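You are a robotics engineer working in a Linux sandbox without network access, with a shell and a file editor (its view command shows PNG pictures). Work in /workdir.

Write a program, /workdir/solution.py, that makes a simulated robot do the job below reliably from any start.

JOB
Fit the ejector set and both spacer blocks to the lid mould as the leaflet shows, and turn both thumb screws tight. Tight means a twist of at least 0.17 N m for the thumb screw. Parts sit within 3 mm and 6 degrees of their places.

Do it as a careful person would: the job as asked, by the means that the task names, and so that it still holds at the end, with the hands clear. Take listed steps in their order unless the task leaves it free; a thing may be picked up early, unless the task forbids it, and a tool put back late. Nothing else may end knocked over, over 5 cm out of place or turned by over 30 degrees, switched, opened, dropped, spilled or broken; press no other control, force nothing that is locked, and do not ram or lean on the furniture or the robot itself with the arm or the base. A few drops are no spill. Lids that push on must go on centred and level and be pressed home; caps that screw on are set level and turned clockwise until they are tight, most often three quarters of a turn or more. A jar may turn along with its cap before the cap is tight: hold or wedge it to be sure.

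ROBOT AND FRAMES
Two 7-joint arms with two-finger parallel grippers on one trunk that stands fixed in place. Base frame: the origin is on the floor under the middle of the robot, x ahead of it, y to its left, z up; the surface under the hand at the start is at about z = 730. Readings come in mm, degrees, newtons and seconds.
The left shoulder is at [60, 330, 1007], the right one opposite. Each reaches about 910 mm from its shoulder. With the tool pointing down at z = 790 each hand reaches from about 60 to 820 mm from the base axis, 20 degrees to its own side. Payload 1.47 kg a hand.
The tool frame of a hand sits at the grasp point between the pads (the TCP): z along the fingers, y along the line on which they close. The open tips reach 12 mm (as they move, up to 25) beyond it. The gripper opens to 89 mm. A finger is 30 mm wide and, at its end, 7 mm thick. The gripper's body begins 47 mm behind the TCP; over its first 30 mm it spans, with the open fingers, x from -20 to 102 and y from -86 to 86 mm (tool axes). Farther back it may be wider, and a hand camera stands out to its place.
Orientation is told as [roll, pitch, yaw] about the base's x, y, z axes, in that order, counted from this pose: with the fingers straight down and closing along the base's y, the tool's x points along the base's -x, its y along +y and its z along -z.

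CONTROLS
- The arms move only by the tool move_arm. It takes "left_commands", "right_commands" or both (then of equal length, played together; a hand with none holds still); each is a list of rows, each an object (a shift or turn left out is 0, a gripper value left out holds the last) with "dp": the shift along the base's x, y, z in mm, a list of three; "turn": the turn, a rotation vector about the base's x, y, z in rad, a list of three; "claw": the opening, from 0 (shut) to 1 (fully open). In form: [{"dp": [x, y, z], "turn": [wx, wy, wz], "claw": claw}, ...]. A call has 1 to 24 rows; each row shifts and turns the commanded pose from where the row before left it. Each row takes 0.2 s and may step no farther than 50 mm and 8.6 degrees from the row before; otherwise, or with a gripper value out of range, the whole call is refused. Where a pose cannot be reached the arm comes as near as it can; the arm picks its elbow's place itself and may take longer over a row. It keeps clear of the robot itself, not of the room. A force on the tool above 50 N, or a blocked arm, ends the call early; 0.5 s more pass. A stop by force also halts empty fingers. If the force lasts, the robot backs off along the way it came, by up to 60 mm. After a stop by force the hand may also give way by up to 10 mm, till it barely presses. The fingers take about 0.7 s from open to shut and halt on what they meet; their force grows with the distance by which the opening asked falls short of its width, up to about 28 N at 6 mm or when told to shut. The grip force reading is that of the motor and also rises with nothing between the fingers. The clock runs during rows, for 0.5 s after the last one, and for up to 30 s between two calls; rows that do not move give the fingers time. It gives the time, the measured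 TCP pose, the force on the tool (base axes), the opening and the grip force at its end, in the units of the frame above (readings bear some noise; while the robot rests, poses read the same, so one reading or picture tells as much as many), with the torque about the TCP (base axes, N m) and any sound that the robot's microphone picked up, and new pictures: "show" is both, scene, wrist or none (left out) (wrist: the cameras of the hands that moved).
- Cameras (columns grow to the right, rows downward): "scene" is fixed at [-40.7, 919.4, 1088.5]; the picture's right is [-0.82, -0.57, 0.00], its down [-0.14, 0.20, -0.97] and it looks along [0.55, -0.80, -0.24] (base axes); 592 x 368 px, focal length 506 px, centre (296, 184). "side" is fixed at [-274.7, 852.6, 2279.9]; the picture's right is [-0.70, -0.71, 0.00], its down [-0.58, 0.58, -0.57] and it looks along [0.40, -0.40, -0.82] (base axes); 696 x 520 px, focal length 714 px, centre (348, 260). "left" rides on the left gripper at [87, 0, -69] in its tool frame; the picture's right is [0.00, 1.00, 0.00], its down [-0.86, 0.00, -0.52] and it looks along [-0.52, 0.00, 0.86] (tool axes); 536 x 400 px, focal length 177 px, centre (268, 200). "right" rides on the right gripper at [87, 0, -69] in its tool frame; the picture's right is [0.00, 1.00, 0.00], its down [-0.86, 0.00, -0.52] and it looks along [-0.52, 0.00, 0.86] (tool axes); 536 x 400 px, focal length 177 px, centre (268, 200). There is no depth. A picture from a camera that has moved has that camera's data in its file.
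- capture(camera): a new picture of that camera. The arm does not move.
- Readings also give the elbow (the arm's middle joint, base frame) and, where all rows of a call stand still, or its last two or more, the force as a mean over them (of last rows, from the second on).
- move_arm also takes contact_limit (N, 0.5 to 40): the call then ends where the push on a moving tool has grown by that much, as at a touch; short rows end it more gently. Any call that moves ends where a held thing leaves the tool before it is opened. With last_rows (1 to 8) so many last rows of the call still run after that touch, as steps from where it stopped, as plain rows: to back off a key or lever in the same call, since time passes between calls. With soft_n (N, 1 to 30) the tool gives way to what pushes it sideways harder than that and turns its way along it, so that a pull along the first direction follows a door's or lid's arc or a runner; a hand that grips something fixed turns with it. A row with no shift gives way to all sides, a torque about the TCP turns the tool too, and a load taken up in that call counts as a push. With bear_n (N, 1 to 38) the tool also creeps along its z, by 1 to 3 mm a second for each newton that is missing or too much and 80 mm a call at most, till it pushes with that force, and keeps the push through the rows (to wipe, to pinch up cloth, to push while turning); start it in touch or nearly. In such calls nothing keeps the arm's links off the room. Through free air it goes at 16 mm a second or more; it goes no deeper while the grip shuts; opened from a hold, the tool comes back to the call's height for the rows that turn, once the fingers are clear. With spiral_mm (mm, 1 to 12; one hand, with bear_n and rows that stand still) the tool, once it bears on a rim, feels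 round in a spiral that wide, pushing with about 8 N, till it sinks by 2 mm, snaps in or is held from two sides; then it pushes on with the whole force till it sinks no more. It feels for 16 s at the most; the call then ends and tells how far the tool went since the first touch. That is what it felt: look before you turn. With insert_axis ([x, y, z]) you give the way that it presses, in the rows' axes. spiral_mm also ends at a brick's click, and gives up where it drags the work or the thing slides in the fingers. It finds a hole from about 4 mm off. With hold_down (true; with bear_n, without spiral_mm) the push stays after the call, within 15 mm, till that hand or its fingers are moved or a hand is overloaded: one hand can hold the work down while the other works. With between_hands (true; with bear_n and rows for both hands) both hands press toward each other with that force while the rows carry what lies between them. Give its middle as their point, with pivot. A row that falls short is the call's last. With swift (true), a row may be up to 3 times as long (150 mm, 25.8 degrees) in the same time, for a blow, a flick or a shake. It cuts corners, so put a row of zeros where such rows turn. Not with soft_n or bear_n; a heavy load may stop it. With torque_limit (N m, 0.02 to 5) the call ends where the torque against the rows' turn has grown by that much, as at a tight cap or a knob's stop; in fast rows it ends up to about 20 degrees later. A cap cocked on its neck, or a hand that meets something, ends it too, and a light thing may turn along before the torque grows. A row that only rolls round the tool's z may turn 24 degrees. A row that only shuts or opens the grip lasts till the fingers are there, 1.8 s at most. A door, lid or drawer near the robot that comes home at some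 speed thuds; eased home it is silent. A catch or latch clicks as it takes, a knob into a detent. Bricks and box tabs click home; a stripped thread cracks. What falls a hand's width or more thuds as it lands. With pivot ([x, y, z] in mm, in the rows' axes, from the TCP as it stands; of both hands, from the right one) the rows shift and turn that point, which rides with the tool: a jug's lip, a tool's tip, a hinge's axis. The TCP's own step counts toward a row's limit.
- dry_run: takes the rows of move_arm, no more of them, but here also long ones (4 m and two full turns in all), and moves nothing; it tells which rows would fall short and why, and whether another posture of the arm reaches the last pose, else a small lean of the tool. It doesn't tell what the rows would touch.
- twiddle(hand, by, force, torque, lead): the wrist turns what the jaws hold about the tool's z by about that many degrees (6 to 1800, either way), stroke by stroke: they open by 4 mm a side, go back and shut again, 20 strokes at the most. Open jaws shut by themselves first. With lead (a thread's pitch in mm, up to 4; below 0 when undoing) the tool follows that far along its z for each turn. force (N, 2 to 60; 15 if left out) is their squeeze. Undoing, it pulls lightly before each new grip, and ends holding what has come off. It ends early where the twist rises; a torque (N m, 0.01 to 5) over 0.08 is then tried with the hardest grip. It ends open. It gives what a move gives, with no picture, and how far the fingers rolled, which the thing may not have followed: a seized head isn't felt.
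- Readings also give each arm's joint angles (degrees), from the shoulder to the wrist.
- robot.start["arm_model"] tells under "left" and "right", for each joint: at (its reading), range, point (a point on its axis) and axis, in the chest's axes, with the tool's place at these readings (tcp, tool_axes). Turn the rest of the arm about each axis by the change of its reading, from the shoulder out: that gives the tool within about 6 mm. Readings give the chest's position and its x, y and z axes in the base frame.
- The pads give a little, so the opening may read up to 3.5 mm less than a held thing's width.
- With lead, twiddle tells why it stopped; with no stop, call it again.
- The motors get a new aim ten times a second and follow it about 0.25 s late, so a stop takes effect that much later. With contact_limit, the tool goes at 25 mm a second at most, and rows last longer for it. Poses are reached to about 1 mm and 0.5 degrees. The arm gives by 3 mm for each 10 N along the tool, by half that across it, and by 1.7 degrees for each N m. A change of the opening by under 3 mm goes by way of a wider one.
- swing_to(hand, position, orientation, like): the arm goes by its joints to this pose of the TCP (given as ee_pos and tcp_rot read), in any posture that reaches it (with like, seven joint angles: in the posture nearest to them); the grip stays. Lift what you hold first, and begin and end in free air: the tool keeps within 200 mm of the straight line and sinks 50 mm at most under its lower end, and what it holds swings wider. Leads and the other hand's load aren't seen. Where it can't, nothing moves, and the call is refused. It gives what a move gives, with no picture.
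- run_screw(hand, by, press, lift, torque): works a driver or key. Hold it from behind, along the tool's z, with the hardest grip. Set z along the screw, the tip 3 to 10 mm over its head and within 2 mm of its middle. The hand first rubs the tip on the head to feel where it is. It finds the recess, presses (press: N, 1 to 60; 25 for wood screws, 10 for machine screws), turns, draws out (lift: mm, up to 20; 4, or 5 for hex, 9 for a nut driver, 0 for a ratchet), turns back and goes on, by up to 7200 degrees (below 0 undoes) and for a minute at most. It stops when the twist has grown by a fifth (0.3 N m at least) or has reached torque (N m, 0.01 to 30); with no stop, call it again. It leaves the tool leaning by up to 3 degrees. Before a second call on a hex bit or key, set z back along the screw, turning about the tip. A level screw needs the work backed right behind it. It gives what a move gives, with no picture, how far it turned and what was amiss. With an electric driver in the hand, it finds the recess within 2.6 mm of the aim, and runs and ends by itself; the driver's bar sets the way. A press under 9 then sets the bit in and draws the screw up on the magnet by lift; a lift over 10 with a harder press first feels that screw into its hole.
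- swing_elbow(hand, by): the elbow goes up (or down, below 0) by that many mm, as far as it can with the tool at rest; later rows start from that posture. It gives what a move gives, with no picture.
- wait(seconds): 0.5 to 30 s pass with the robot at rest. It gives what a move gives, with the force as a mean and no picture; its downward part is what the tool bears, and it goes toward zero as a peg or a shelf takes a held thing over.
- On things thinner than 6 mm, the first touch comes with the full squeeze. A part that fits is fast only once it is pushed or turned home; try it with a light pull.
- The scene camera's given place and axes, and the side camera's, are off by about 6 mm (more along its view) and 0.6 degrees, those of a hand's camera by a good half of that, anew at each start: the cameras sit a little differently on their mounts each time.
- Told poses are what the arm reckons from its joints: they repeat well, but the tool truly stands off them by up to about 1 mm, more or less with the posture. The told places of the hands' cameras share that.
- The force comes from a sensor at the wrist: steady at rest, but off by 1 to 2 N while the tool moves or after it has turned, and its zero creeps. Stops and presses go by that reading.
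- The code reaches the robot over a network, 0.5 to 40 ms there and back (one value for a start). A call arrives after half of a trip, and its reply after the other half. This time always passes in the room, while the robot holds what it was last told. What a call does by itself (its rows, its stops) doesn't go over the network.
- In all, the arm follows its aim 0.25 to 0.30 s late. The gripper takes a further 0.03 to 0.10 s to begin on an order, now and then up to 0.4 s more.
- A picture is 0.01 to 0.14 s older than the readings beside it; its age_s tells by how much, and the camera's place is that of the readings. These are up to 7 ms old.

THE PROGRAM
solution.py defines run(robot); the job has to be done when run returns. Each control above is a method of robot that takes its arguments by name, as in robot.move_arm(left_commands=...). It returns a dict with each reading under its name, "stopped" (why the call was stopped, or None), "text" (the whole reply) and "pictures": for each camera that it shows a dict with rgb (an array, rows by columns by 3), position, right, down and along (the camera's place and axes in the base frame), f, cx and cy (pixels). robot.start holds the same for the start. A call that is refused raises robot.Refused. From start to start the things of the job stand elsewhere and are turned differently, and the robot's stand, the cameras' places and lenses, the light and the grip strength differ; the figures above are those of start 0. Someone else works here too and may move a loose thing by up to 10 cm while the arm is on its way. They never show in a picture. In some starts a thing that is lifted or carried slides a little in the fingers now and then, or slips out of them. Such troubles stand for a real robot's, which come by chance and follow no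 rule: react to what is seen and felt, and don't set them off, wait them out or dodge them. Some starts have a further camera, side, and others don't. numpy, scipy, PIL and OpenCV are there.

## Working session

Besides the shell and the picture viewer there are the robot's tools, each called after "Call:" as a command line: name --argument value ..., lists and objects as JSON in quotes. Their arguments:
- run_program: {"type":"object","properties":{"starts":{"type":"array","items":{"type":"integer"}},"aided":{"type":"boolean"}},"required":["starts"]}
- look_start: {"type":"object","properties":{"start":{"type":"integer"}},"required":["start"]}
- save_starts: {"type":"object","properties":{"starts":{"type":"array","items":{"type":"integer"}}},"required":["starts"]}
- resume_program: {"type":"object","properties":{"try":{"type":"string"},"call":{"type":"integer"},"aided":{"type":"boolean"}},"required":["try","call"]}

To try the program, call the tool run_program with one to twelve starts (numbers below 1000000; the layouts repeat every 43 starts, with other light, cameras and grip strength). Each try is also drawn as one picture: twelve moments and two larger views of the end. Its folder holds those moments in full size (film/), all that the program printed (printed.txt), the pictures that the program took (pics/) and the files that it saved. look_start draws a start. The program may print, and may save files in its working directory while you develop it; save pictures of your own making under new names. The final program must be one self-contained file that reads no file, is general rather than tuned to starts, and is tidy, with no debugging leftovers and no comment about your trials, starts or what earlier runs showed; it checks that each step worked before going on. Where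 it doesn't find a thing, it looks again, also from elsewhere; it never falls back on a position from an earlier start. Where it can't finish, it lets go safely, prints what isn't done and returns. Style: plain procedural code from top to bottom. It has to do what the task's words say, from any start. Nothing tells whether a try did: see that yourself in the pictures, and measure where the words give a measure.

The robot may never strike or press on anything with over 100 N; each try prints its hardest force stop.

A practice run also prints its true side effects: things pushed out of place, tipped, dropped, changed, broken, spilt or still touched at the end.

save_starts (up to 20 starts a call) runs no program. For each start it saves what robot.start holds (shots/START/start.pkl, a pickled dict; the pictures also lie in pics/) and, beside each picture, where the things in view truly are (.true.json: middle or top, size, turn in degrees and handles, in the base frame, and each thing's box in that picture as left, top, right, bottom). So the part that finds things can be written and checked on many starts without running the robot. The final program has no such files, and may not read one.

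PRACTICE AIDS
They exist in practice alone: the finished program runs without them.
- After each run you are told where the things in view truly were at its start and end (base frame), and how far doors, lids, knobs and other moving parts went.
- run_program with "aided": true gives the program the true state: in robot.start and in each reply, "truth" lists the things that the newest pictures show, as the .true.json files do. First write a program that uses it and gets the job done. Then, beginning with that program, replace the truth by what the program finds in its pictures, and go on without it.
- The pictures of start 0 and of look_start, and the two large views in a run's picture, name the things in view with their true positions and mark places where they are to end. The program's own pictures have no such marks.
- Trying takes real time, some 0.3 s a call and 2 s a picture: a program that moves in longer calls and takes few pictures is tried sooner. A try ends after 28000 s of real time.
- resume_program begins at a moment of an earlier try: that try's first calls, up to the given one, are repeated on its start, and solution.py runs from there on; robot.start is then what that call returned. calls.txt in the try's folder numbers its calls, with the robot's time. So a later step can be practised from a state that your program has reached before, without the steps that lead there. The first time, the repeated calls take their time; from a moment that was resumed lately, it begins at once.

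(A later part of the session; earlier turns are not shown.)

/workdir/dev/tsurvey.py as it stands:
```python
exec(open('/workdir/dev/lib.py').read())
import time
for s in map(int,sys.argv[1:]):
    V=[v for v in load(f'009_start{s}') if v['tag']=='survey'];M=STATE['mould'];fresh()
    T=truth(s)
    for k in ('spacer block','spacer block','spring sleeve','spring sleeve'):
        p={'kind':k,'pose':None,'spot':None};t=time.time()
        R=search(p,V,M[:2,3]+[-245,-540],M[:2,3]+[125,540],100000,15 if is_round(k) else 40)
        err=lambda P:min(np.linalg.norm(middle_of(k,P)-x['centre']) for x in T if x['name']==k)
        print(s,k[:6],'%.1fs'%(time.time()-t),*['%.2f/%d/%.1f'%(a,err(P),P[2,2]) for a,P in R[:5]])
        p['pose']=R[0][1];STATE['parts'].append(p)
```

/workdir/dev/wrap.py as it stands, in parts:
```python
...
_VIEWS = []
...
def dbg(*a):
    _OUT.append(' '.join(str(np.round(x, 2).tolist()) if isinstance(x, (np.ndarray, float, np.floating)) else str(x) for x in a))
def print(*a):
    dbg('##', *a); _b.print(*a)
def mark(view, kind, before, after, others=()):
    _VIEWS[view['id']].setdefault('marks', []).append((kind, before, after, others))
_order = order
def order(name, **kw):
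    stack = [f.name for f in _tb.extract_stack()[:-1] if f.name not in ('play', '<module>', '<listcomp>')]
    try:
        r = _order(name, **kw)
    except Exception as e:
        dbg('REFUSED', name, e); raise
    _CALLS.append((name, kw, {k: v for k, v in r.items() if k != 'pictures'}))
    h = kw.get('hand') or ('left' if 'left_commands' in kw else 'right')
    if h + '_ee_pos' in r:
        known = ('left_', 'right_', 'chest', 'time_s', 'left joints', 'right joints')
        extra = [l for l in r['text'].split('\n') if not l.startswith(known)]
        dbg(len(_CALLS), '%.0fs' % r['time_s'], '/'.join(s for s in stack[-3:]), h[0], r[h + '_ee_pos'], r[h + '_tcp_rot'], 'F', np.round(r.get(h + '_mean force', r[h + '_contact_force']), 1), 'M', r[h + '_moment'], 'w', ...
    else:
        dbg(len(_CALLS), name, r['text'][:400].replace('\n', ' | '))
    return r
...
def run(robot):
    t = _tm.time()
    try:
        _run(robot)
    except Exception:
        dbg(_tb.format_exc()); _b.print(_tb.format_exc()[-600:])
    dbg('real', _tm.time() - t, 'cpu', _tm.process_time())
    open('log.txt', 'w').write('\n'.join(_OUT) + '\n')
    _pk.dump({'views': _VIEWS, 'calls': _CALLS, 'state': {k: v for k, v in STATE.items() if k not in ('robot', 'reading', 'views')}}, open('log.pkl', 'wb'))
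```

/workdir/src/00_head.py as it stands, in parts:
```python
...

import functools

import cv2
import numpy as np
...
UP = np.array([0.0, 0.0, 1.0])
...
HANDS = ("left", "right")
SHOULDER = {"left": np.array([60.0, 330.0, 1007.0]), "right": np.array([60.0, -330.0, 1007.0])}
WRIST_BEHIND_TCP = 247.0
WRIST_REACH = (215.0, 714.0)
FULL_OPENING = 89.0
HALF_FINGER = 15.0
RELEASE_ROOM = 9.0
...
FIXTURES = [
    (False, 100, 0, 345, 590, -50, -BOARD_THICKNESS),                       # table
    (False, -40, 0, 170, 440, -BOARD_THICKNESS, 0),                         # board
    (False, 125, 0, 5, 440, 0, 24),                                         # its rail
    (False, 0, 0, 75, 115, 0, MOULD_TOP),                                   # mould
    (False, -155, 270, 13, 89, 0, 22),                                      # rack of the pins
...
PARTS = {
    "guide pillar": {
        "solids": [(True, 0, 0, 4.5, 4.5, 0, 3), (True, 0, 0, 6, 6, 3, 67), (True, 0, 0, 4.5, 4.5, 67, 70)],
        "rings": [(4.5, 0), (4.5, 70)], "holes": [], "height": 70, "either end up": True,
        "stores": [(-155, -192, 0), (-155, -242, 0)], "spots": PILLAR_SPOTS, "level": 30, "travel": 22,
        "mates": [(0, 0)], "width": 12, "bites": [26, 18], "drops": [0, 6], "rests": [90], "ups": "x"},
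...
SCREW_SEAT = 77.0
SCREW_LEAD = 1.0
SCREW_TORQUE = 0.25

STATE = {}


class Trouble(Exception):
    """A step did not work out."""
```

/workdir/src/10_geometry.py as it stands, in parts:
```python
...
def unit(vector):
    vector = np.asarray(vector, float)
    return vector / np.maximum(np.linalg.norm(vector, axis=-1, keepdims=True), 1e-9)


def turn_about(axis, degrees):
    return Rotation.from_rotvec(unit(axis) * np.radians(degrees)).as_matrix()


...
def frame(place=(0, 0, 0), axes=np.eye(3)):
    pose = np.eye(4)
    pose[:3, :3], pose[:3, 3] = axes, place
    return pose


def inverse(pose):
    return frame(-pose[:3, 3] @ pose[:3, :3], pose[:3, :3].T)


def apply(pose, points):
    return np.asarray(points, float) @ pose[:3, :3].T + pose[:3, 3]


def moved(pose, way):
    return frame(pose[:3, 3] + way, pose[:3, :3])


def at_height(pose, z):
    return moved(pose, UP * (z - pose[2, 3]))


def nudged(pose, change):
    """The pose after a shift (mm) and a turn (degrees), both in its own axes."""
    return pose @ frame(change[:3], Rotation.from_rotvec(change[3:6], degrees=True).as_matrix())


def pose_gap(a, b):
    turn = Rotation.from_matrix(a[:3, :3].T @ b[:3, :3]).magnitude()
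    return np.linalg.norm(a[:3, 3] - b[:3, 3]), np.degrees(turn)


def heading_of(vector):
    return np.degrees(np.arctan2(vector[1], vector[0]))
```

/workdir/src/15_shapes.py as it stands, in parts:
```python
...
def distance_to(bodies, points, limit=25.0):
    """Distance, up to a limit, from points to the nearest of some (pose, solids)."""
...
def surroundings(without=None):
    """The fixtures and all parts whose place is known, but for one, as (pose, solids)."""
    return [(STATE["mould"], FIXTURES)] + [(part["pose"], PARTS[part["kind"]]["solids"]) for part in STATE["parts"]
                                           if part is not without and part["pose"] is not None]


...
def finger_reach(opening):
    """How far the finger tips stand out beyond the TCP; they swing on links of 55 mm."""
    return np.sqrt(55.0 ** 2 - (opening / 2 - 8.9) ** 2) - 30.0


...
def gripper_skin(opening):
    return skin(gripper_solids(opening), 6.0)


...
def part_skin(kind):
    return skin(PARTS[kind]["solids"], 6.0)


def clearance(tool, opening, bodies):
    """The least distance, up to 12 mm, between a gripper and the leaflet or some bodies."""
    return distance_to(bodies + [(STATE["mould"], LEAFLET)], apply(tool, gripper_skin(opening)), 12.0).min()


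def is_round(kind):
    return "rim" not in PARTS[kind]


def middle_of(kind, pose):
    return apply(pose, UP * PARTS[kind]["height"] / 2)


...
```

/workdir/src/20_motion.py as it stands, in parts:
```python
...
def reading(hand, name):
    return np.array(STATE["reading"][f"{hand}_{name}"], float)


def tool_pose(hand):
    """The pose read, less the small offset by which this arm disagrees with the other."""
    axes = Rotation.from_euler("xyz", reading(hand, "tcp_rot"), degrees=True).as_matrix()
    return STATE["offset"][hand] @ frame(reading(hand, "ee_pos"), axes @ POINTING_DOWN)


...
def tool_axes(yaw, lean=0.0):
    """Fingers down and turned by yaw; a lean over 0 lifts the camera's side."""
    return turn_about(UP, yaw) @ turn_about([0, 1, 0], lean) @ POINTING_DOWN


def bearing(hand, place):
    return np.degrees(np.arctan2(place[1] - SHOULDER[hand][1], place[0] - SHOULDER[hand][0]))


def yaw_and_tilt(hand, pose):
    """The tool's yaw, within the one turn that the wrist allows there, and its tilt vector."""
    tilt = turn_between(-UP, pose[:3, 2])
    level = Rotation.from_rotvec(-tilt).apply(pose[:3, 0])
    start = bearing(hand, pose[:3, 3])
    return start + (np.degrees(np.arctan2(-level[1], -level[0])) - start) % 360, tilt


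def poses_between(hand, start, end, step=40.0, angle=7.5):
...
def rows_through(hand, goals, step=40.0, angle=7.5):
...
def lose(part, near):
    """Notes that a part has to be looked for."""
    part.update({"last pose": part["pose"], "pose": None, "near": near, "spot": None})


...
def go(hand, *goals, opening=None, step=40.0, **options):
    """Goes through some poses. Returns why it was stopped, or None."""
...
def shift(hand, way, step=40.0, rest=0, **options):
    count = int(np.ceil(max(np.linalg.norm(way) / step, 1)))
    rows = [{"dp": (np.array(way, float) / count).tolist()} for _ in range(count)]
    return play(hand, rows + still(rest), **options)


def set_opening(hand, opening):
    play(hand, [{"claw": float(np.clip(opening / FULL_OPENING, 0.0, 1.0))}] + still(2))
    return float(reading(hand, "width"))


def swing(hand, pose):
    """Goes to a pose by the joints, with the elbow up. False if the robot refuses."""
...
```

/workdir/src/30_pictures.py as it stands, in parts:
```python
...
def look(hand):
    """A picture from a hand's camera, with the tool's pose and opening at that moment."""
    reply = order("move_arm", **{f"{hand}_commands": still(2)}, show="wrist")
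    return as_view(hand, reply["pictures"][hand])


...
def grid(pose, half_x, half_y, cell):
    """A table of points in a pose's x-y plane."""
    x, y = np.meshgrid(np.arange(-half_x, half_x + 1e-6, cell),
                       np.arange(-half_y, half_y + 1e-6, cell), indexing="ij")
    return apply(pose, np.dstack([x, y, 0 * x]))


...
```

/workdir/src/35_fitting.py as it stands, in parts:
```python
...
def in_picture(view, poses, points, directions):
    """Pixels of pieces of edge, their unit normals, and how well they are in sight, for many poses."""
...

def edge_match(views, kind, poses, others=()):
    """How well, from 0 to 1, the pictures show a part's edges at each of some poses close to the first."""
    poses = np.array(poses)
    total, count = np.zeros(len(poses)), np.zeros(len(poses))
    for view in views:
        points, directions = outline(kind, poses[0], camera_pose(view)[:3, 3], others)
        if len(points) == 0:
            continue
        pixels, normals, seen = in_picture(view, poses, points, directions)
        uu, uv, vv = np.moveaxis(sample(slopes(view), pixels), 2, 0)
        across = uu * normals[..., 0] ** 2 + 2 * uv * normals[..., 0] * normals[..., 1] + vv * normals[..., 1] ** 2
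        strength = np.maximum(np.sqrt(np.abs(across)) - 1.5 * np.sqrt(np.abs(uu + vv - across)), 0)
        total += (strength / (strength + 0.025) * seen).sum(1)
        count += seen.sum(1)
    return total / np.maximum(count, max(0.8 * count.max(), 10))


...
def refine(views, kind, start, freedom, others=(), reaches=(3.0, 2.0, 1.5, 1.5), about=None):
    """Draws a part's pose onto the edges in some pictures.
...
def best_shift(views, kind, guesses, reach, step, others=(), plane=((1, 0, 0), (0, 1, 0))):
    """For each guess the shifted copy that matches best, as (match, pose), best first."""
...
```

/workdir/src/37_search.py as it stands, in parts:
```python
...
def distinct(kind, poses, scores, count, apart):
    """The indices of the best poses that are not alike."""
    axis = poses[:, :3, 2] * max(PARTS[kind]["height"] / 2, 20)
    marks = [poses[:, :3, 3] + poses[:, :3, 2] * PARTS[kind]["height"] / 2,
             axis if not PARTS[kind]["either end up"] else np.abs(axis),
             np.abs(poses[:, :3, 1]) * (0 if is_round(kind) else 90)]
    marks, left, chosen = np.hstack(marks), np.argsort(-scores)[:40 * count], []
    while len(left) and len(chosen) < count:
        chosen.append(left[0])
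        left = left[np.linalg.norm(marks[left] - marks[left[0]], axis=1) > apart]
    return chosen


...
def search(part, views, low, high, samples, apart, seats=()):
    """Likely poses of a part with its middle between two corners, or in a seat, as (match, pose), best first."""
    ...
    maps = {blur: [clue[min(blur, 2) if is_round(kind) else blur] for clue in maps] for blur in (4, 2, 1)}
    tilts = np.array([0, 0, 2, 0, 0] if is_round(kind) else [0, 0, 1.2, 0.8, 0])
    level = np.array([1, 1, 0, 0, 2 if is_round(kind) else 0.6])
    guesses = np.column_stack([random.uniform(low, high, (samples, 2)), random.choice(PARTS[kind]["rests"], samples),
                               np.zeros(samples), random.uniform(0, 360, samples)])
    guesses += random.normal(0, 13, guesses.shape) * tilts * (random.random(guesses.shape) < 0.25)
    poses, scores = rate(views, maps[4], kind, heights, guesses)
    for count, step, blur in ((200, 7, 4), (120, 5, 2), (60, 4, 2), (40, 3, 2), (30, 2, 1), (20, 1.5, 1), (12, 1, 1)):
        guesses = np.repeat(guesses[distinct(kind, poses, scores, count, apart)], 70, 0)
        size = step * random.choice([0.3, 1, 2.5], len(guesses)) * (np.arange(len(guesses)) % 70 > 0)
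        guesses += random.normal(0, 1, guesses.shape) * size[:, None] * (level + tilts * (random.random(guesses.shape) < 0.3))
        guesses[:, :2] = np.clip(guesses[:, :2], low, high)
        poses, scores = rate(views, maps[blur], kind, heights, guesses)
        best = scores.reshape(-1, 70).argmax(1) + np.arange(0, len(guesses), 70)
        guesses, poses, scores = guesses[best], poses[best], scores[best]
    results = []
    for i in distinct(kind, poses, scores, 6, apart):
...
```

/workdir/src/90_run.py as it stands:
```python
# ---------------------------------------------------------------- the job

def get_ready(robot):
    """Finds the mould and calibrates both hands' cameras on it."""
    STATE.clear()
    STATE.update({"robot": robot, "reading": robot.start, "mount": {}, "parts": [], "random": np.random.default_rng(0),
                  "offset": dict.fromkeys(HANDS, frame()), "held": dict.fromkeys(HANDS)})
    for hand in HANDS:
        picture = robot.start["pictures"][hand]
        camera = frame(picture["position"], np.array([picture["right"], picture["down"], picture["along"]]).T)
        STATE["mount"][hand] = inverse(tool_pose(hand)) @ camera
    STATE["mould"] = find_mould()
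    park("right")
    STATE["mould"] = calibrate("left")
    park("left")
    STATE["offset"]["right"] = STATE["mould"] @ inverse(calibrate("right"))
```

```bash
cd /workdir && sed -i 's|max(PARTS\[kind\]\["height"\] / 2, 20)|max(PARTS[kind]["height"] / 2, 1.5 * apart)|' src/37_search.py && sed -i 's|distinct(kind, poses, scores, count, apart)\], 70|distinct(kind, poses, scores, count, apart * (1 if count < 50 else 0.6))], 70|' src/37_search.py && python3 dev/tsurvey.py 4
cat > src/50_planning.py <<'E'
# ---------------------------------------------------------------- planning

def reach_cost(hand, pose):
    """How awkward a tool pose is for an arm; infinite where it cannot be had."""
    distance = np.linalg.norm(apply(pose, [0, 0, -WRIST_BEHIND_TCP]) - SHOULDER[hand])
    if not WRIST_REACH[0] < distance < WRIST_REACH[1]:
        return np.inf
    twist = abs(yaw_and_tilt(hand, pose)[0] - bearing(hand, pose[:3, 3]) - 180)
    if twist > 160:
        return np.inf
    across = -pose[1, 3] * np.sign(SHOULDER[hand][1])
    return max(distance - 660, 0) / 15 + max(270 - distance, 0) / 20 + (twist / 110) ** 4 + max(across + 100, 0) / 150


def tilt_cost(tools):
    return np.degrees(np.arccos(np.clip(-tools[..., 2, 2], -1, 1))) / 11 + 8 * np.abs(tools[..., 2, 1])


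def room_cost(tool, openings, bodies):
    gap = min(clearance(tool, opening, bodies) for opening in openings)
    return np.inf if gap < 0.8 else max(6 / gap - 1, 0)


def symmetries(kind):
    return np.array([frame(axes=turn_about(UP, yaw)) for yaw in range(0, 360, 15 if is_round(kind) else 180)])


def tidied(kind, pose):
    """The same placing of a part, told with its z up where it has no top, and a round one's y level."""
    if PARTS[kind]["either end up"] and pose[2, 2] < 0:
        pose = pose @ end_for_end(kind)
    if is_round(kind) and abs(pose[2, 2]) < 0.97:
        pose = pose @ frame(axes=turn_about(UP, heading_of(pose[2, :2])))
    return pose


def end_for_end(kind):
    return frame(UP * PARTS[kind]["height"], turn_about([0, 1, 0], 180))


@functools.cache
def grips(kind, for_fitting):
    """Ways to hold a part, as (cost, the tool's pose in the part's frame, the width between the fingers)."""
    shape, ways = PARTS[kind], []
    shifts = (0, 20, -20, 40, -40) if kind == "spacer block" else (0,)
    for lean, along, aside in itertools.product(range(-165, 181, 15), shifts, (0, 6, -6, 11, -11)):
        if aside and (not is_round(kind) or lean == 0):
            continue
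        cost = abs(along) / 12 + abs(aside) / 5
        axes = tool_axes(0 if is_round(kind) else 90, lean)
        for rank, bite in enumerate(shape["bites"]):
            point = min(bite, shape["height"] - shape["solids"][-1][5] if kind != "guide pillar" else bite) / 2
            for depth in {bite - point, *((8.0, 5.5, 4.0) if is_round(kind) and abs(lean) >= 30 else ())}:
                place = [0, along, shape["height"] - point] + axes @ [aside, 0, depth - finger_reach(shape["width"])]
                ways.append((cost + 1.5 * rank + max(8 - depth, 0) / 2, frame(place, axes), shape["width"]))
        if not for_fitting and "plate" not in kind and abs(lean) <= 45 and not along:
            for side, depth in itertools.product((90, -90), (12, 9, 5)):
                axes = turn_about(UP, 90) @ turn_about([1, 0, 0], side) @ tool_axes(0, lean)
                place = UP * shape["height"] / 2 + axes @ [aside, 0, depth - finger_reach(shape["height"])]
                ways += [(cost + 4 + (12 - depth) / 3 + out / 3, frame(place - out * unit(axes[:, 2] * [1, 0, 0]), axes), shape["height"])
                         for out in ((0,) if is_round(kind) else (0, 4, 8))]
    return ways


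def is_refused(hand, tool):
    return any(hand == other and np.linalg.norm(tool[:3, 3] - pose[:3, 3]) < 25 and np.abs(tool - pose)[:3, :3].max() < 0.15
               for other, pose in STATE["refused"])


def best_stand(hand, poses, grip, variants, bodies, steepest, lift):
    """Of some poses of a part, the one where a grip is had best, as (cost, pose, variant).

    A variant is (cost, the openings that need room, the height by which the tool is raised).
    """
    tools = poses @ grip
    choices = []
    for i in np.flatnonzero((-tools[:, 2, 2] > np.cos(np.radians(steepest))) & (np.abs(tools[:, 2, 1]) < 0.65)):
        cost = tilt_cost(tools[i]) + max(reach_cost(hand, tools[i]), reach_cost(hand, moved(tools[i], lift * UP)))
        if cost < np.inf and not is_refused(hand, tools[i]):
            choices += [(cost + variant[0], i, variant) for variant in variants]
    best = (np.inf, None, None)
    for cost, i, variant in sorted(choices):
        if cost > best[0] - 0.3:
            break
        cost += room_cost(moved(tools[i], variant[2] * UP), variant[1], bodies)
        if cost < best[0]:
            best = (cost, poses[i], variant)
    return best


def best_plan(part, targets, for_fitting):
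    """The best hand, grip and poses by which a part gets to one of some poses, or None."""
    kind, shape, others = part["kind"], PARTS[part["kind"]], surroundings(part)
    starts = part["pose"] @ symmetries(kind)
    if shape["either end up"]:
        starts = np.concatenate([starts, starts @ end_for_end(kind)])
    ways = [(cost + tilt_cost(starts @ grip).min() + tilt_cost(targets @ grip).min(), cost, grip, width)
            for cost, grip, width in grips(kind, for_fitting)]
    least, plan = 30.0, None
    for bound, cost, grip, width in sorted(ways, key=lambda way: way[0]):
        if bound > least - 1:
            break
        if clearance(part["pose"] @ grip, width + 10, [(part["pose"], shape["solids"])]) < 3:
            continue
        openings = [(extra, (width + room, width), 0) for extra, room in ((0, 24), (0.7, 14), (2, 8)) if width + room < 89]
        drops = [((drop - shape["drops"][0]) / 6, (width + RELEASE_ROOM, width), drop) for drop in shape["drops"]]
        for hand in HANDS:
            pick_cost, start, opening = best_stand(hand, starts, grip, openings, others, 64, 50)
            if cost + pick_cost < least:
                place_cost, target, drop = best_stand(hand, targets, grip, drops if for_fitting else openings[:1],
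                                                      others, 92 if for_fitting else 64, shape["travel"] + 8)
                if cost + pick_cost + place_cost < least:
                    least = cost + pick_cost + place_cost
                    plan = {"hand": hand, "grip": grip, "width": width, "start": start, "opening": opening[1][0],
                            "target": target, "drop": drop[2]}
    dbg("plan", kind, least, plan and (plan["hand"], plan["width"], plan["opening"], plan["drop"], plan["grip"][:3, 3].round(1).tolist(), [(round(yaw_and_tilt(plan["hand"], plan[e] @ plan["grip"])[0]), np.degrees(yaw_and_tilt(plan["hand"], plan[e] @ plan["grip"])[1]).round().tolist()) for e in ("start", "target")]))
    return plan


def within_reach(hand, goals):
    """Asks the robot whether an arm gets through some poses."""
    text = order("dry_run", **{f"{hand}_commands": rows_through(hand, goals, 300.0, 45.0)})["text"]
    return "fall short" not in text


def plan_move(part, targets, for_fitting):
    """The best plan that the robot says it can follow, or None."""
    STATE["refused"] = []
    for _ in range(12):
        plan = best_plan(part, targets, for_fitting) if len(targets) else None
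        if plan is None:
            break
        hand, pick, place = plan["hand"], plan["start"] @ plan["grip"], plan["target"] @ plan["grip"]
        take_turn(hand)
        way = [moved(pick, 60 * UP), pick, moved(pick, 60 * UP), moved(place, PARTS[part["kind"]]["travel"] * UP),
               moved(place, plan["drop"] * UP)]
        if not within_reach(hand, way[:2]):
            STATE["refused"].append((hand, pick))
        elif not within_reach(hand, way):
            STATE["refused"].append((hand, place))
        else:
            return plan
    return None


def resting_places(part, up):
    """Poses on free stretches of the board in which a part rests with one of its axes up."""
    kind, mould = part["kind"], STATE["mould"]
    others = [(mould, FIXTURES[2:])] + surroundings(part)[1:]
    spots = grid(mould @ frame([-40, 0, 5]), 120, 390, 15.0).reshape(-1, 3)
    room = distance_to(others, spots, 70.0) - 0.05 * np.linalg.norm(spots - part["pose"][:3, 3], axis=1)
    rest = {"z": np.eye(3), "y": turn_about([1, 0, 0], 90), "x": turn_about([0, 1, 0], 90)}[up]
    poses = []
    for _ in range(2):
        spot = spots[room.argmax()]
        room[np.linalg.norm(spots - spot, axis=1) < 150] = -np.inf
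        for yaw, roll in itertools.product(range(0, 360, 30), (0, 180)):
            pose = frame(spot, turn_about(UP, yaw) @ rest @ turn_about(UP, roll)) @ frame(-UP * PARTS[kind]["height"] / 2)
            pose = moved(pose, UP * (mould[2, 3] - apply(pose, part_skin(kind))[:, 2].min()))
            if distance_to(others, apply(pose, part_skin(kind))).min() > 20:
                poses.append(pose)
    return np.array(poses)


E
cat > src/55_travel.py <<'E'
# ---------------------------------------------------------------- getting about

def raised_clear(hand, pose, opening):
    """The pose, raised until the hand and what it holds are well clear of everything."""
    held = STATE["held"][hand]
    others = surroundings(held)
    for _ in range(50):
        gap = clearance(pose, opening, others)
        if held is not None:
            gap = min(gap, distance_to(others, apply(pose @ held["in hand"], part_skin(held["kind"])), 15.0).min() - 3)
        if gap > 10.5:
            break
        pose = moved(pose, UP * max(11 - gap, 4))
    return pose


def lowest_point(hand, pose, opening):
    held = STATE["held"][hand]
    lowest = apply(pose, gripper_skin(opening))[:, 2].min()
    return lowest if held is None else min(lowest, apply(pose @ held["in hand"], part_skin(held["kind"]))[:, 2].min())


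def travel(hand, goal, opening=None):
    """Goes to a pose by a way that rises no higher than it must, but over any loose part on the board."""
    start, holding = tool_pose(hand), STATE["held"][hand] is not None
    width = round(float(reading(hand, "width")))
    floor = STATE["mould"][2, 3] + (60 if holding else 125)
    poses = [start] + poses_between(hand, start, goal, 20.0 if holding else 36.0, 7.0)
    needed = [raised_clear(hand, moved(pose, UP * (floor - lowest_point(hand, pose, width))), width)[2, 3] for pose in poses]
    if not holding:
        needed = np.maximum(needed, [pose[2, 3] for pose in poses])
    needed = ndimage.maximum_filter1d(needed, 3)
    heights = np.minimum(np.maximum.accumulate(needed), np.maximum.accumulate(needed[::-1])[::-1])
    poses = [at_height(pose, max(z, min(start[2, 3], goal[2, 3]))) for pose, z in zip(poses, heights)]
    stopped = go(hand, poses[0], step=25.0) if poses[0][2, 3] > start[2, 3] + 1 else None
    stopped = stopped or go(hand, *poses[1:], opening=opening, step=28.0 if holding else 45.0)
    if not stopped and max(pose_gap(tool_pose(hand), poses[-1])) > 20:
        stopped = "the pose is out of reach"
    if not stopped and poses[-1][2, 3] > goal[2, 3] + 1:
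        stopped = go(hand, goal, step=25.0)
    if stopped:
        raise Trouble(f"the {hand} arm did not get there: {stopped}")


def rise(hand, height):
    """Lifts the lowest point of a hand to a height over the board, unless it is higher."""
    way = STATE["mould"][2, 3] + height - lowest_point(hand, tool_pose(hand), 40)
    if way > 2:
        shift(hand, way * UP, step=25.0)


def park(hand):
    """Takes a hand up and out to its own side, unless it is there."""
    side = np.sign(SHOULDER[hand][1])
    pose = frame([340, side * max(420, side * STATE["mould"][1, 3] + 400), 1000], tool_axes(180))
    if pose_gap(tool_pose(hand), pose)[0] > 20:
        tall = any(part["pose"] is not None and abs(part["pose"][2, 1]) > 0.4 and not is_round(part["kind"]) for part in STATE["parts"])
        rise(hand, 205 if tall else 140)
        go(hand, pose)


def take_turn(hand):
    """Parks the other hand, and brings this arm's elbow back up if it has strayed."""
    park(HANDS[1 - HANDS.index(hand)])
    if np.abs(reading(hand, "joint angles")[[2, 4]]).max() > 65:
        rise(hand, 205)
        pose = frame([470, np.sign(SHOULDER[hand][1]) * 250, 1010], tool_axes(180))
        go(hand, pose)
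        swing(hand, pose)


E
cat > src/60_finding.py <<'E'
# ---------------------------------------------------------------- finding the parts

def viewpoints(hand, point, height):
    """Three tool poses from which a hand's camera sees a point from different sides, and their cost."""
    poses, total = [], 0.0
    for turn in (110, 180, 250):
        choices = []
        for more, ahead, lean in itertools.product((0, 30, -30), (20, -15, 55), (0, 20, -15)):
            yaw = bearing(hand, point) + turn + more
            pose = frame(point + turn_about(UP, yaw) @ [ahead, 0, height], tool_axes(yaw, lean))
            pose = at_height(pose, max(pose[2, 3], STATE["mould"][2, 3] + 85))
            cost = reach_cost(hand, moved(pose, 60 * UP)) + abs(more) / 15 + abs(ahead - 20) / 30 + abs(lean) / 15
            choices.append((cost, pose))
        for cost, pose in sorted(choices, key=lambda choice: choice[0]):
            if cost < np.inf and clearance(pose, 88, []) > 11:
                poses.append(raised_clear(hand, pose, 88))
                total += cost - 20
                break
    return total, poses


def look_at(point, height):
    """Pictures of a point from several sides, by the hand that gets there best."""
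    options = {hand: viewpoints(hand, point, height) for hand in HANDS}
    hand = min(HANDS, key=lambda name: options[name][0])
    return look_from(hand, options[hand][1])


def look_from(hand, poses):
    take_turn(hand)
    views = []
    for pose in poses:
        try:
            travel(hand, pose, FULL_OPENING)
        except Trouble:
            rise(hand, 140)
        STATE["tag"] = "look"  # dbg
        views.append(look(hand))
    return views


def survey(stations):
    """Pictures of the whole board, from (x, y, yaw) in the mould's frame and their mirror images."""
    views = []
    for hand in HANDS[::-1]:
        side = np.sign(SHOULDER[hand][1])
        poses = [STATE["mould"] @ frame([x, side * y, 185], tool_axes(180 + side * yaw)) for x, y, yaw in stations]
        views += look_from(hand, poses)
    return views


def seats_for(part):
    """The poses in which a part may have dropped back into its store or into its place."""
    kind = part["kind"]
    seats = [STATE["mould"] @ frame(store) for store in PARTS[kind]["stores"]]
    if kind == STATE["step"]:
        seats += [home_of(kind, spot) for spot in PARTS[kind]["spots"]]
    taken = [other["pose"] for other in STATE["parts"] if other["kind"] == kind and other["pose"] is not None]
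    return [seat for seat in seats if all(pose_gap(seat, pose)[0] > 10 for pose in taken)]


def search_round(part, views, point, reach, samples, apart):
    corner = STATE["mould"][:2, 3]
    low, high = (np.clip(point[:2] + way, corner + TABLE_AREA[0], corner + TABLE_AREA[1]) for way in (-reach, reach))
    seats = [seat for seat in seats_for(part) if np.abs(seat[:2, 3] - point[:2]).max() < reach]
    results = search(part, views, low, high, samples, apart, seats)
    note_search(part, views, low, high, samples, apart, seats, results)  # dbg
    return results


def pick_out(part, views, point, reach, tried):
    """Looks closely at the likeliest places in some pictures, until one of them surely shows the part."""
    kind = part["kind"]
    for match, pose in search_round(part, views, point, reach, 100000, 15 if is_round(kind) else 40)[:3]:
        middle = middle_of(kind, pose)
        if match < 0.17 or any(np.linalg.norm(middle - middle_of(kind, old)) < 10 for _, old in tried):
            continue
        close = look_at(middle, 55 if is_round(kind) else 85)
        if close:
            tried.append(search_round(part, close, middle, 25, 15000, 8)[0])
            if tried[-1][0] > SURE_MATCH:
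                return True
    return False


def find(part, overview=None):
    """Finds a part: near where it was last, else anywhere on the table."""
    STATE["looking for"] = part  # dbg
    tried, middle = [], STATE["mould"][:3, 3]
    if overview is not None:
        sure = pick_out(part, overview, middle, 600, tried)
    else:
        near = np.append(part["near"][:2], middle[2])
        sure = pick_out(part, look_at(near, 150), near, 170, tried)
    for stations in SURVEYS:
        sure = sure or pick_out(part, survey(stations), middle, 600, tried)
    match, pose = max(tried, key=lambda result: result[0], default=(0, None))
    if match < 0.7 * SURE_MATCH:
        raise Impossible(f"a {part['kind']} is nowhere to be seen")
    part["pose"] = tidied(part["kind"], pose)


def take_stock():
    """Lists all parts: those in their stores, and the loose ones where they are found."""
    for kind, shape in PARTS.items():
        STATE["parts"] += [{"kind": kind, "pose": STATE["mould"] @ frame(store), "spot": None} for store in shape["stores"]]
    overview = survey(SURVEYS[0])
    for kind in ("spacer block", "spring sleeve"):
        for _ in PARTS[kind]["spots"]:
            STATE["parts"].append({"kind": kind, "pose": None, "spot": None})
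            find(STATE["parts"][-1], overview)


def confirm(part, view, reach):
    """Refits a part near where it is thought to be. False if the picture does not show it there."""
    kind, others, pose = part["kind"], surroundings(part), part["pose"]
    if kind in ("guide pillar", "ejector pin") and pose[2, 2] > 0.99:
        pose = refine([view], kind, pose, np.array([0.4, 0.4, 0.2, 1.0, 1.0, 0.01]), others,
                      (4.0, 3.0, 2.0, 1.5), pose @ frame(11 * UP))
    else:
        pose = best_shift([view], kind, [pose], reach, 1.0, others)[0][1]
        pose = refine([view], kind, pose, np.array([2, 2, 0.3, 0.2, 0.2, 3]), others)
    match = edge_match([view], kind, [pose], others)[0]
    dbg("confirm", kind, match, middle_of(kind, pose) - middle_of(kind, part["pose"]), "turn", pose_gap(pose, part["pose"])[1])
    mark(view, kind, part["pose"], pose, others)  # dbg
    if match > 0.3:
        part["pose"] = pose
    return match > 0.3


E
cat > src/70_handling.py <<'E'
# ---------------------------------------------------------------- picking up and setting down

def held_pose(hand):
    return tool_pose(hand) @ STATE["held"][hand]["in hand"]


def take_hold(part, plan):
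    """Goes to a part, makes sure that it is still there, and shuts the fingers on it."""
    hand, kind, grip, opening = plan["hand"], part["kind"], plan["grip"], plan["opening"]
    part["pose"] = plan["start"]
    top = apply(part["pose"], part_skin(kind))[:, 2].max()
    grasp = part["pose"] @ grip
    travel(hand, moved(grasp, UP * (max(top + 16, STATE["mould"][2, 3] + 56) - lowest_point(hand, grasp, opening))), opening)
    STATE["tag"] = "hover " + kind  # dbg
    if not confirm(part, look(hand), 4.0):
        lose(part, middle_of(kind, part["pose"]))
        raise Trouble(f"the {kind} is not where it was")
    grasp = part["pose"] @ grip
    gap = lowest_point(hand, tool_pose(hand), opening) - top
    if go(hand, at_height(grasp, tool_pose(hand)[2, 3] - gap + 6), step=5.0, contact_limit=5) \
            or (go(hand, grasp, step=4.0, contact_limit=5) and pose_gap(tool_pose(hand), grasp)[0] > 2.5):
        lose(part, middle_of(kind, part["pose"]))
        raise Trouble(f"the fingers met something at the {kind}")
    if pose_gap(tool_pose(hand), grasp)[0] > 0.9:
        shift(hand, 0.7 * (grasp[:3, 3] - tool_pose(hand)[:3, 3]))
    if not -4.0 < set_opening(hand, 0) - plan["width"] < 2.5:
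        set_opening(hand, opening)
        lose(part, middle_of(kind, part["pose"]))
        raise Trouble(f"the fingers did not close well on the {kind}")
    error = inverse(tool_pose(hand)) @ grasp
    pitch = Rotation.from_matrix(error[:3, :3]).as_rotvec(degrees=True)[1]
    part["in hand"] = frame(error[:3, 3] * [1, 0, 1], turn_about([0, 1, 0], pitch)) @ inverse(grip)
    part["width"] = plan["width"]
    STATE["held"][hand] = part


def pick_up(part, plan):
    take_hold(part, plan)
    if shift(plan["hand"], 30 * UP, step=8.0):
        raise Trouble(f"the {part['kind']} does not come up")


def check_hold(hand):
    """Looks whether the held part has slid down in the fingers, and just how it sits in them."""
    part = STATE["held"][hand]
    STATE["tag"] = "held " + part["kind"]  # dbg
    kind, view, pose = part["kind"], look(hand), held_pose(hand)
    slides = np.append(0, np.arange(2.5, 12, 0.5))
    match = edge_match([view], kind, [moved(pose, -slide * UP) for slide in slides], across=UP)
    if match.max() > match[0] + 0.15:
        pose = moved(pose, -slides[match.argmax()] * UP)
    freedom = [0.4, 0.2, 0.2, 0.5, 1.0, 0.3] if is_round(kind) else [3, 0.3, 2, 0.5, 3, 0.5]
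    pose = refine([view], kind, pose, np.array(freedom), about=view["tool"] @ frame([0, 0, 15]))
    dbg("hold", match[0], match.max(), slides[match.argmax()], edge_match([view], kind, [pose]), pose[:3, 3] - held_pose(hand)[:3, 3], pose_gap(pose, held_pose(hand))[1])
    mark(view, kind, held_pose(hand), pose)  # dbg
    part["in hand"] = inverse(view["tool"]) @ pose


def nudge(hand, pose, gain=0.7, **options):
    """Shifts the held part to a pose's height and most of the way sideways; the joints stick a little."""
    return shift(hand, (pose[:3, 3] - held_pose(hand)[:3, 3]) * [gain, gain, 1], **options)


def let_go(hand):
    part = STATE["held"][hand]
    part["pose"], STATE["held"][hand] = held_pose(hand), None
    set_opening(hand, part["width"] + RELEASE_ROOM)


def set_down(hand, pose):
    """Sets the held part down where it can rest, and leaves it to be looked at again."""
    part = STATE["held"][hand]
    travel(hand, moved(pose, 16 * UP) @ inverse(part["in hand"]))
    check_hold(hand)
    go(hand, moved(pose, 10 * UP) @ inverse(part["in hand"]))
    nudge(hand, moved(pose, -6 * UP), step=2.0, contact_limit=5)
    let_go(hand)
    shift(hand, UP * (apply(pose, part_skin(part["kind"]))[:, 2].max() + 15 - lowest_point(hand, tool_pose(hand), 40)), step=12.0)
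    part["pose"] = tidied(part["kind"], pose)


# ---------------------------------------------------------------- fitting

def fitted(kind):
    return [part for part in STATE["parts"] if part["kind"] == kind and part["spot"] is not None]


def home_of(kind, spot):
    return STATE["mould"] @ frame([*spot, PARTS[kind]["level"]])


def entry_of(kind, home):
    """The pose at which a part first meets its counterpart, as that was last seen."""
    entry = moved(home, PARTS[kind]["travel"] * UP)
    mates = apply(entry, [[x, y, 0] for x, y in PARTS[kind]["mates"]])
    if kind in ("spring sleeve", "pin plate", "back plate"):
        seen = np.array([apply(pillar["pose"], [0, 0, 70]) for pillar in fitted("guide pillar")])
    elif kind in ("ejector pin", "thumb screw"):
        plate = fitted("pin plate" if kind == "ejector pin" else "back plate")[0]
        seen = apply(plate["pose"], [[x, y, 10] for x, y in PARTS[kind]["spots"]])
    else:
        return entry
    seen = seen[np.linalg.norm(mates[:, None] - seen, axis=2).argmin(1)]
    turn = heading_of(seen[0] - seen[-1]) - heading_of(mates[0] - mates[-1])
    dbg("entry", (seen - mates)[:, :2])
    return frame(entry[:3, 3] + (seen - mates).mean(0) * [1, 1, 0], turn_about(UP, turn) @ entry[:3, :3])


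def misalignment(kind, pose, wanted):
    """How far a part is beside a pose, in x and y of that pose, and how far its turn shifts its mates."""
    relative = inverse(wanted) @ pose
    return np.array([relative[0, 3], relative[1, 3], relative[1, 0] * PARTS[kind]["mates"][0][1]])


def mate_gap(difference):
    return np.hypot(np.abs(difference[..., 0]) + np.abs(difference[..., 2]), difference[..., 1])


def line_up(hand, pose):
    """Brings the held part to a pose just over its counterpart. True if it touches on the way."""
    part = STATE["held"][hand]
    if go(hand, moved(pose, 2 * UP) @ inverse(part["in hand"]), step=2.5, contact_limit=3):
        return True
    for _ in range(3):
        if nudge(hand, pose, contact_limit=3):
            return True
        if np.linalg.norm(misalignment(part["kind"], held_pose(hand), pose)[:2]) < 0.35:
            break
    return False


def engage(hand, entry):
    """Lowers the held part until it is well into its counterpart, feeling round where it is not."""
    part = STATE["held"][hand]
    kind, arm = part["kind"], PARTS[part["kind"]]["mates"][0][1]
    doubt = 0.6 if tool_pose(hand)[2, 2] < -0.8 else 1.1
    guesses = STATE["random"].standard_t(3, (1500, 3)) * [doubt, 0.6, 0.4 * bool(arm)]
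    weights, aim = np.ones(len(guesses)), np.zeros(3)
    for _ in range(24):
        pose = nudged(entry, [aim[0], aim[1], 2.5, 0, 0, np.degrees(aim[2] / max(arm, 1))])
        line_up(hand, pose)
        for limit in (3, 7):
            stopped = shift(hand, UP * (entry[2, 3] - 6.5 - held_pose(hand)[2, 3]), step=1.2, contact_limit=limit)
            depth = entry[2, 3] - held_pose(hand)[2, 3]
            dbg("engage", aim, misalignment(kind, held_pose(hand), entry), "depth", depth, bool(stopped))
            if depth > 4.5:
                return
            if depth < 0.7:
                break
        if depth < -1.5 and kind != "ejector pin":
            part["in hand"] = inverse(tool_pose(hand)) @ moved(held_pose(hand), depth * UP)
        weights *= np.where(mate_gap(guesses - misalignment(kind, held_pose(hand), entry)) < 0.9, 0.1, 1.0)
        aim = guesses[((mate_gap(guesses[:400, None] - guesses) < 0.9) @ weights).argmax()]
        shift(hand, 4 * UP)
    raise Trouble(f"the {kind} does not go on")


def push_home(hand, goal):
    """Takes the held part down to a pose, with growing force. Returns how far it stays above."""
    for limit in (7, 12, 16):
        stopped = nudge(hand, moved(goal, -1.5 * UP), 1.0, step=4.0, contact_limit=limit)
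        left = held_pose(hand)[2, 3] - goal[2, 3]
        dbg("push", left, misalignment(STATE["held"][hand]["kind"], held_pose(hand), goal), bool(stopped))
        if not stopped or left < 1.0:
            break
    return left


def press_home(part, home):
    """Presses on a part in its place with the finger tips. Returns how far its top stands too high."""
    kind, opening = part["kind"], 17 if part["kind"] == "spring sleeve" else 0
    STATE["refused"], choices = [], []
    for hand, lean in itertools.product(HANDS, (0, 15, 30)):
        axes = tool_axes(0 if is_round(kind) else 90, lean)
        tips = frame(UP * PARTS[kind]["height"] - axes @ [-HALF_FINGER * bool(lean), 0, finger_reach(opening)], axes)
        cost, pose, _ = best_stand(hand, home @ symmetries(kind), tips, [(0, (opening,), 8)], surroundings(part), 45, 20)
        if pose is not None:
            cost += pose_gap(tool_pose(hand), pose)[0] / 100
            choices.append((cost, hand, pose @ tips))
    if not choices:
        raise Trouble(f"the {kind} cannot be pressed home")
    _, hand, touch = min(choices, key=lambda choice: choice[0])
    take_turn(hand)
    travel(hand, at_height(touch, max(touch[2, 3] + part["pose"][2, 3] - home[2, 3] + 10, STATE["mould"][2, 3] + 135)), opening)
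    go(hand, at_height(touch, tool_pose(hand)[2, 3] - 4))
    go(hand, moved(touch, -4 * UP), step=3.0, contact_limit=9)
    left = tool_pose(hand)[2, 3] - touch[2, 3]
    dbg("press", kind, left)
    return hand, left


def tighten(hand, part, home):
    """Runs a thumb screw in until the wrist feels it tight and it sits on the back plate."""
    STATE["held"][hand] = None
    for _ in range(5):
        reply = order("twiddle", hand=hand, by=1800, force=20, torque=SCREW_TORQUE, lead=SCREW_LEAD)
        if "rose to the torque" in reply["text"]:
            part["pose"] = moved(home, UP * (SCREW_SEAT - PARTS["thumb screw"]["level"]))
            return
    lose(part, home[:3, 3])
    raise Trouble("the thumb screw does not get tight")


def check_place(hand, part, home):
    """Looks that a part sits in its place, and notes how it and what the next part goes on now stand."""
    rise(hand, 128)
    set_opening(hand, 80)
    STATE["tag"] = "after " + part["kind"]  # dbg
    view = look(hand)
    part["pose"] = home
    if not confirm(part, view, 1.0) or pose_gap(part["pose"], home)[0] > 3:
        lose(part, home[:3, 3])
        raise Trouble(f"the {part['kind']} is not seen in its place")
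    beneath = {"spring sleeve": "guide pillar", "pin plate": "guide pillar", "thumb screw": "back plate"}
    for other in fitted(beneath.get(part["kind"])):
        if np.linalg.norm(other["pose"][:2, 3] - home[:2, 3]) < 100:
            confirm(other, view, 1.0)


def fit_once(part, home):
    """One go at getting a part into its place. False if it could only be brought into a better position."""
    kind = part["kind"]
    in_place = pose_gap(part["pose"], home)[0] < 5 and part["pose"][2, 2] > 0.99
    left = np.inf
    if not in_place or kind == "thumb screw":
        plan = plan_move(part, home @ symmetries(kind), True)
        if plan is None:
            set_aside(part)
            return False
        hand, home = plan["hand"], plan["target"]
        if in_place:
            take_hold(part, plan)
        else:
            pick_up(part, plan)
            entry = entry_of(kind, home)
            travel(hand, moved(entry, 18 * UP) @ inverse(part["in hand"]))
            check_hold(hand)
            engage(hand, entry)
            left = plan["drop"] + push_home(hand, moved(home, plan["drop"] * UP))
        if kind == "thumb screw" and tool_pose(hand)[2, 2] < -0.995:
            tighten(hand, part, home)
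            home, left = part["pose"], np.inf
        else:
            let_go(hand)
            if kind == "thumb screw":
                part["pose"] = home
                return False
    if left > 1.0:
        hand, left = press_home(part, home)
        if abs(left) > 2.0:
            lose(part, home[:3, 3])
            raise Trouble(f"the {kind} is not felt at its height")
    check_place(hand, part, home)
    return True


def set_aside(part):
    """Lays a part down where, and as, it can be taken better."""
    for up in PARTS[part["kind"]]["ups"]:
        plan = plan_move(part, resting_places(part, up), False)
        if plan is not None:
            pick_up(part, plan)
            set_down(plan["hand"], plan["target"])
            return
    lose(part, middle_of(part["kind"], part["pose"]))
    raise Trouble(f"there is no way to take the {part['kind']}")


def free_hands():
    """Lays down whatever is still held, and lifts both hands clear."""
    for hand in HANDS:
        part = STATE["held"][hand]
        try:
            if part is not None:
                part["pose"], STATE["refused"] = held_pose(hand), []
                for up in PARTS[part["kind"]]["ups"]:
                    places = resting_places(part, up).reshape(-1, 4, 4)
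                    pose = best_stand(hand, places, inverse(part["in hand"]), [(0, (part["width"] + RELEASE_ROOM,), 0)],
                                      surroundings(part), 64, 20)[1]
                    if pose is not None:
                        set_down(hand, pose)
                        break
        except Trouble as trouble:
            print(trouble)
        if STATE["held"][hand] is not None:
            let_go(hand)
            lose(part, part["pose"][:3, 3])
        rise(hand, 130)


def fit(kind, spot):
    """Fits one part, finding it again and starting over where a step fails."""
    dbg("=====", kind, spot)
    home = home_of(kind, spot)
    for _ in range(10):
        try:
            for part in STATE["parts"]:
                if part["pose"] is None:
                    find(part)
            loose = [part for part in STATE["parts"] if part["kind"] == kind and part["spot"] is None]
            part = min(loose, key=lambda other: pose_gap(other["pose"], home)[0] - 1000 * ("near" in other))
            if fit_once(part, home):
                part["spot"] = spot
                return
        except Trouble as trouble:
            print(f"{trouble}; trying again")
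            free_hands()
    raise Impossible(f"a {kind} could not be fitted")


E
cat >> src/90_run.py <<'E'
def run(robot):
    steps = [(kind, spot) for kind, shape in PARTS.items() for spot in shape["spots"]]
    try:
        get_ready(robot)
        take_stock()
        while steps:
            STATE["step"] = steps[0][0]
            fit(*steps[0])
            steps.pop(0)
    except (Impossible, Trouble, robot.Refused) as reason:
        print(f"Stopping: {reason}. Not fitted: {', '.join(kind for kind, _ in steps)}.")
    if "mould" in STATE:
        free_hands()
        for hand in HANDS:
            park(hand)
E
python3 - <<'E'
p='/workdir/src/00_head.py';s=open(p).read()
s=s.replace("import functools\n","import functools\nimport itertools\n")
s=s.replace('''STATE = {}
''','''# ---------------------------------------------------------------- looking for parts

TABLE_AREA = np.array([[-245, -540], [150, 540]])
SURVEYS = [[(-180, 110, 0), (-170, 360, 0), (5, 370, 0), (5, 130, 0)],
           [(-90, 0, 60), (-200, 200, 60), (-110, 420, 40), (60, 280, 70), (60, 220, -70), (-90, 300, -70)]]
SURE_MATCH = 0.36

STATE = {}
''').replace('''    """A step did not work out."""
''','''    """A step did not work out and may be tried again."""


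class Impossible(Exception):
    """The job cannot be finished."""
''')
open(p,'w').write(s)
p='/workdir/src/90_run.py';s=open(p).read()
s=s.replace('"parts": [], "random"','"parts": [], "step": None, "random"');open(p,'w').write(s)
p='/workdir/src/35_fitting.py';s=open(p).read()
s=s.replace('''def edge_match(views, kind, poses, others=()):
    """How well, from 0 to 1, the pictures show a part's edges at each of some poses close to the first."""''','''def edge_match(views, kind, poses, others=(), across=(0, 0, 0)):
    """How well, from 0 to 1, the pictures show a part's edges at each of some poses close to the first.

    Edges that run along the direction `across` are left out.
    """''').replace('''        if len(points) == 0:
            continue
        pixels, normals, seen = in_picture(view, poses, points, directions)''','''        keep = np.abs(unit(directions) @ poses[0, :3, :3].T @ across) < 0.9
        if not keep.any():
            continue
        pixels, normals, seen = in_picture(view, poses, points[keep], directions[keep])''')
open(p,'w').write(s)
p='/workdir/dev/wrap.py';s=open(p).read()
s=s.replace("_order = order\n","""_SEARCHES = []
def _things(r):
    tr = r.get('truth') or []
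    return tr['things'] if isinstance(tr, dict) else tr
def note_search(part, views, low, high, samples, apart, seats, results):
    k = part['kind']
    tr = {tuple(t['centre']): t for v in views for t in _things(_VIEWS[v['id']]) if t['name'] == k}
    _SEARCHES.append(dict(kind=k, views=[v['id'] for v in views], args=(low, high, samples, apart, seats), results=results, truth=list(tr.values()), parts=[dict(p) for p in STATE['parts'] if p is not part]))
    dbg('search', len(_SEARCHES) - 1, k, samples, *['%.2f/%d/%.1f' % (a, min([np.linalg.norm(middle_of(k, P) - c) for c in tr], default=-1), P[2, 2]) for a, P in results[:3]], (middle_of(k, results[0][1]) - STATE['mould'][:3, 3]).round())
    if samples < 50000: mark(views[len(views) // 2], k, results[1][1], results[0][1])
_order = order
""").replace("'calls': _CALLS,","'calls': _CALLS, 'searches': _SEARCHES,")
s=s.replace("        extra = [l for l in","        extra = [l[:70] for l in")
open(p,'w').write(s)
E
dev/build.sh
```

```text
4 spacer 5.1s 0.53/1/1.0 0.40/0/1.0 0.33/47/1.0 0.26/13/0.0 0.24/97/1.0
4 spacer 4.9s 0.40/0/1.0 0.26/13/0.0 0.24/361/0.2 0.24/216/-0.2 0.21/41/1.0
4 spring 4.1s 0.42/1/1.0 0.36/1/1.0 0.30/2/0.0 0.25/2/-0.0 0.21/293/0.0
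4 spring 4.2s 0.36/1/1.0 0.25/2/-0.0 0.22/292/0.0 0.20/355/0.0 0.20/323/-0.0
```

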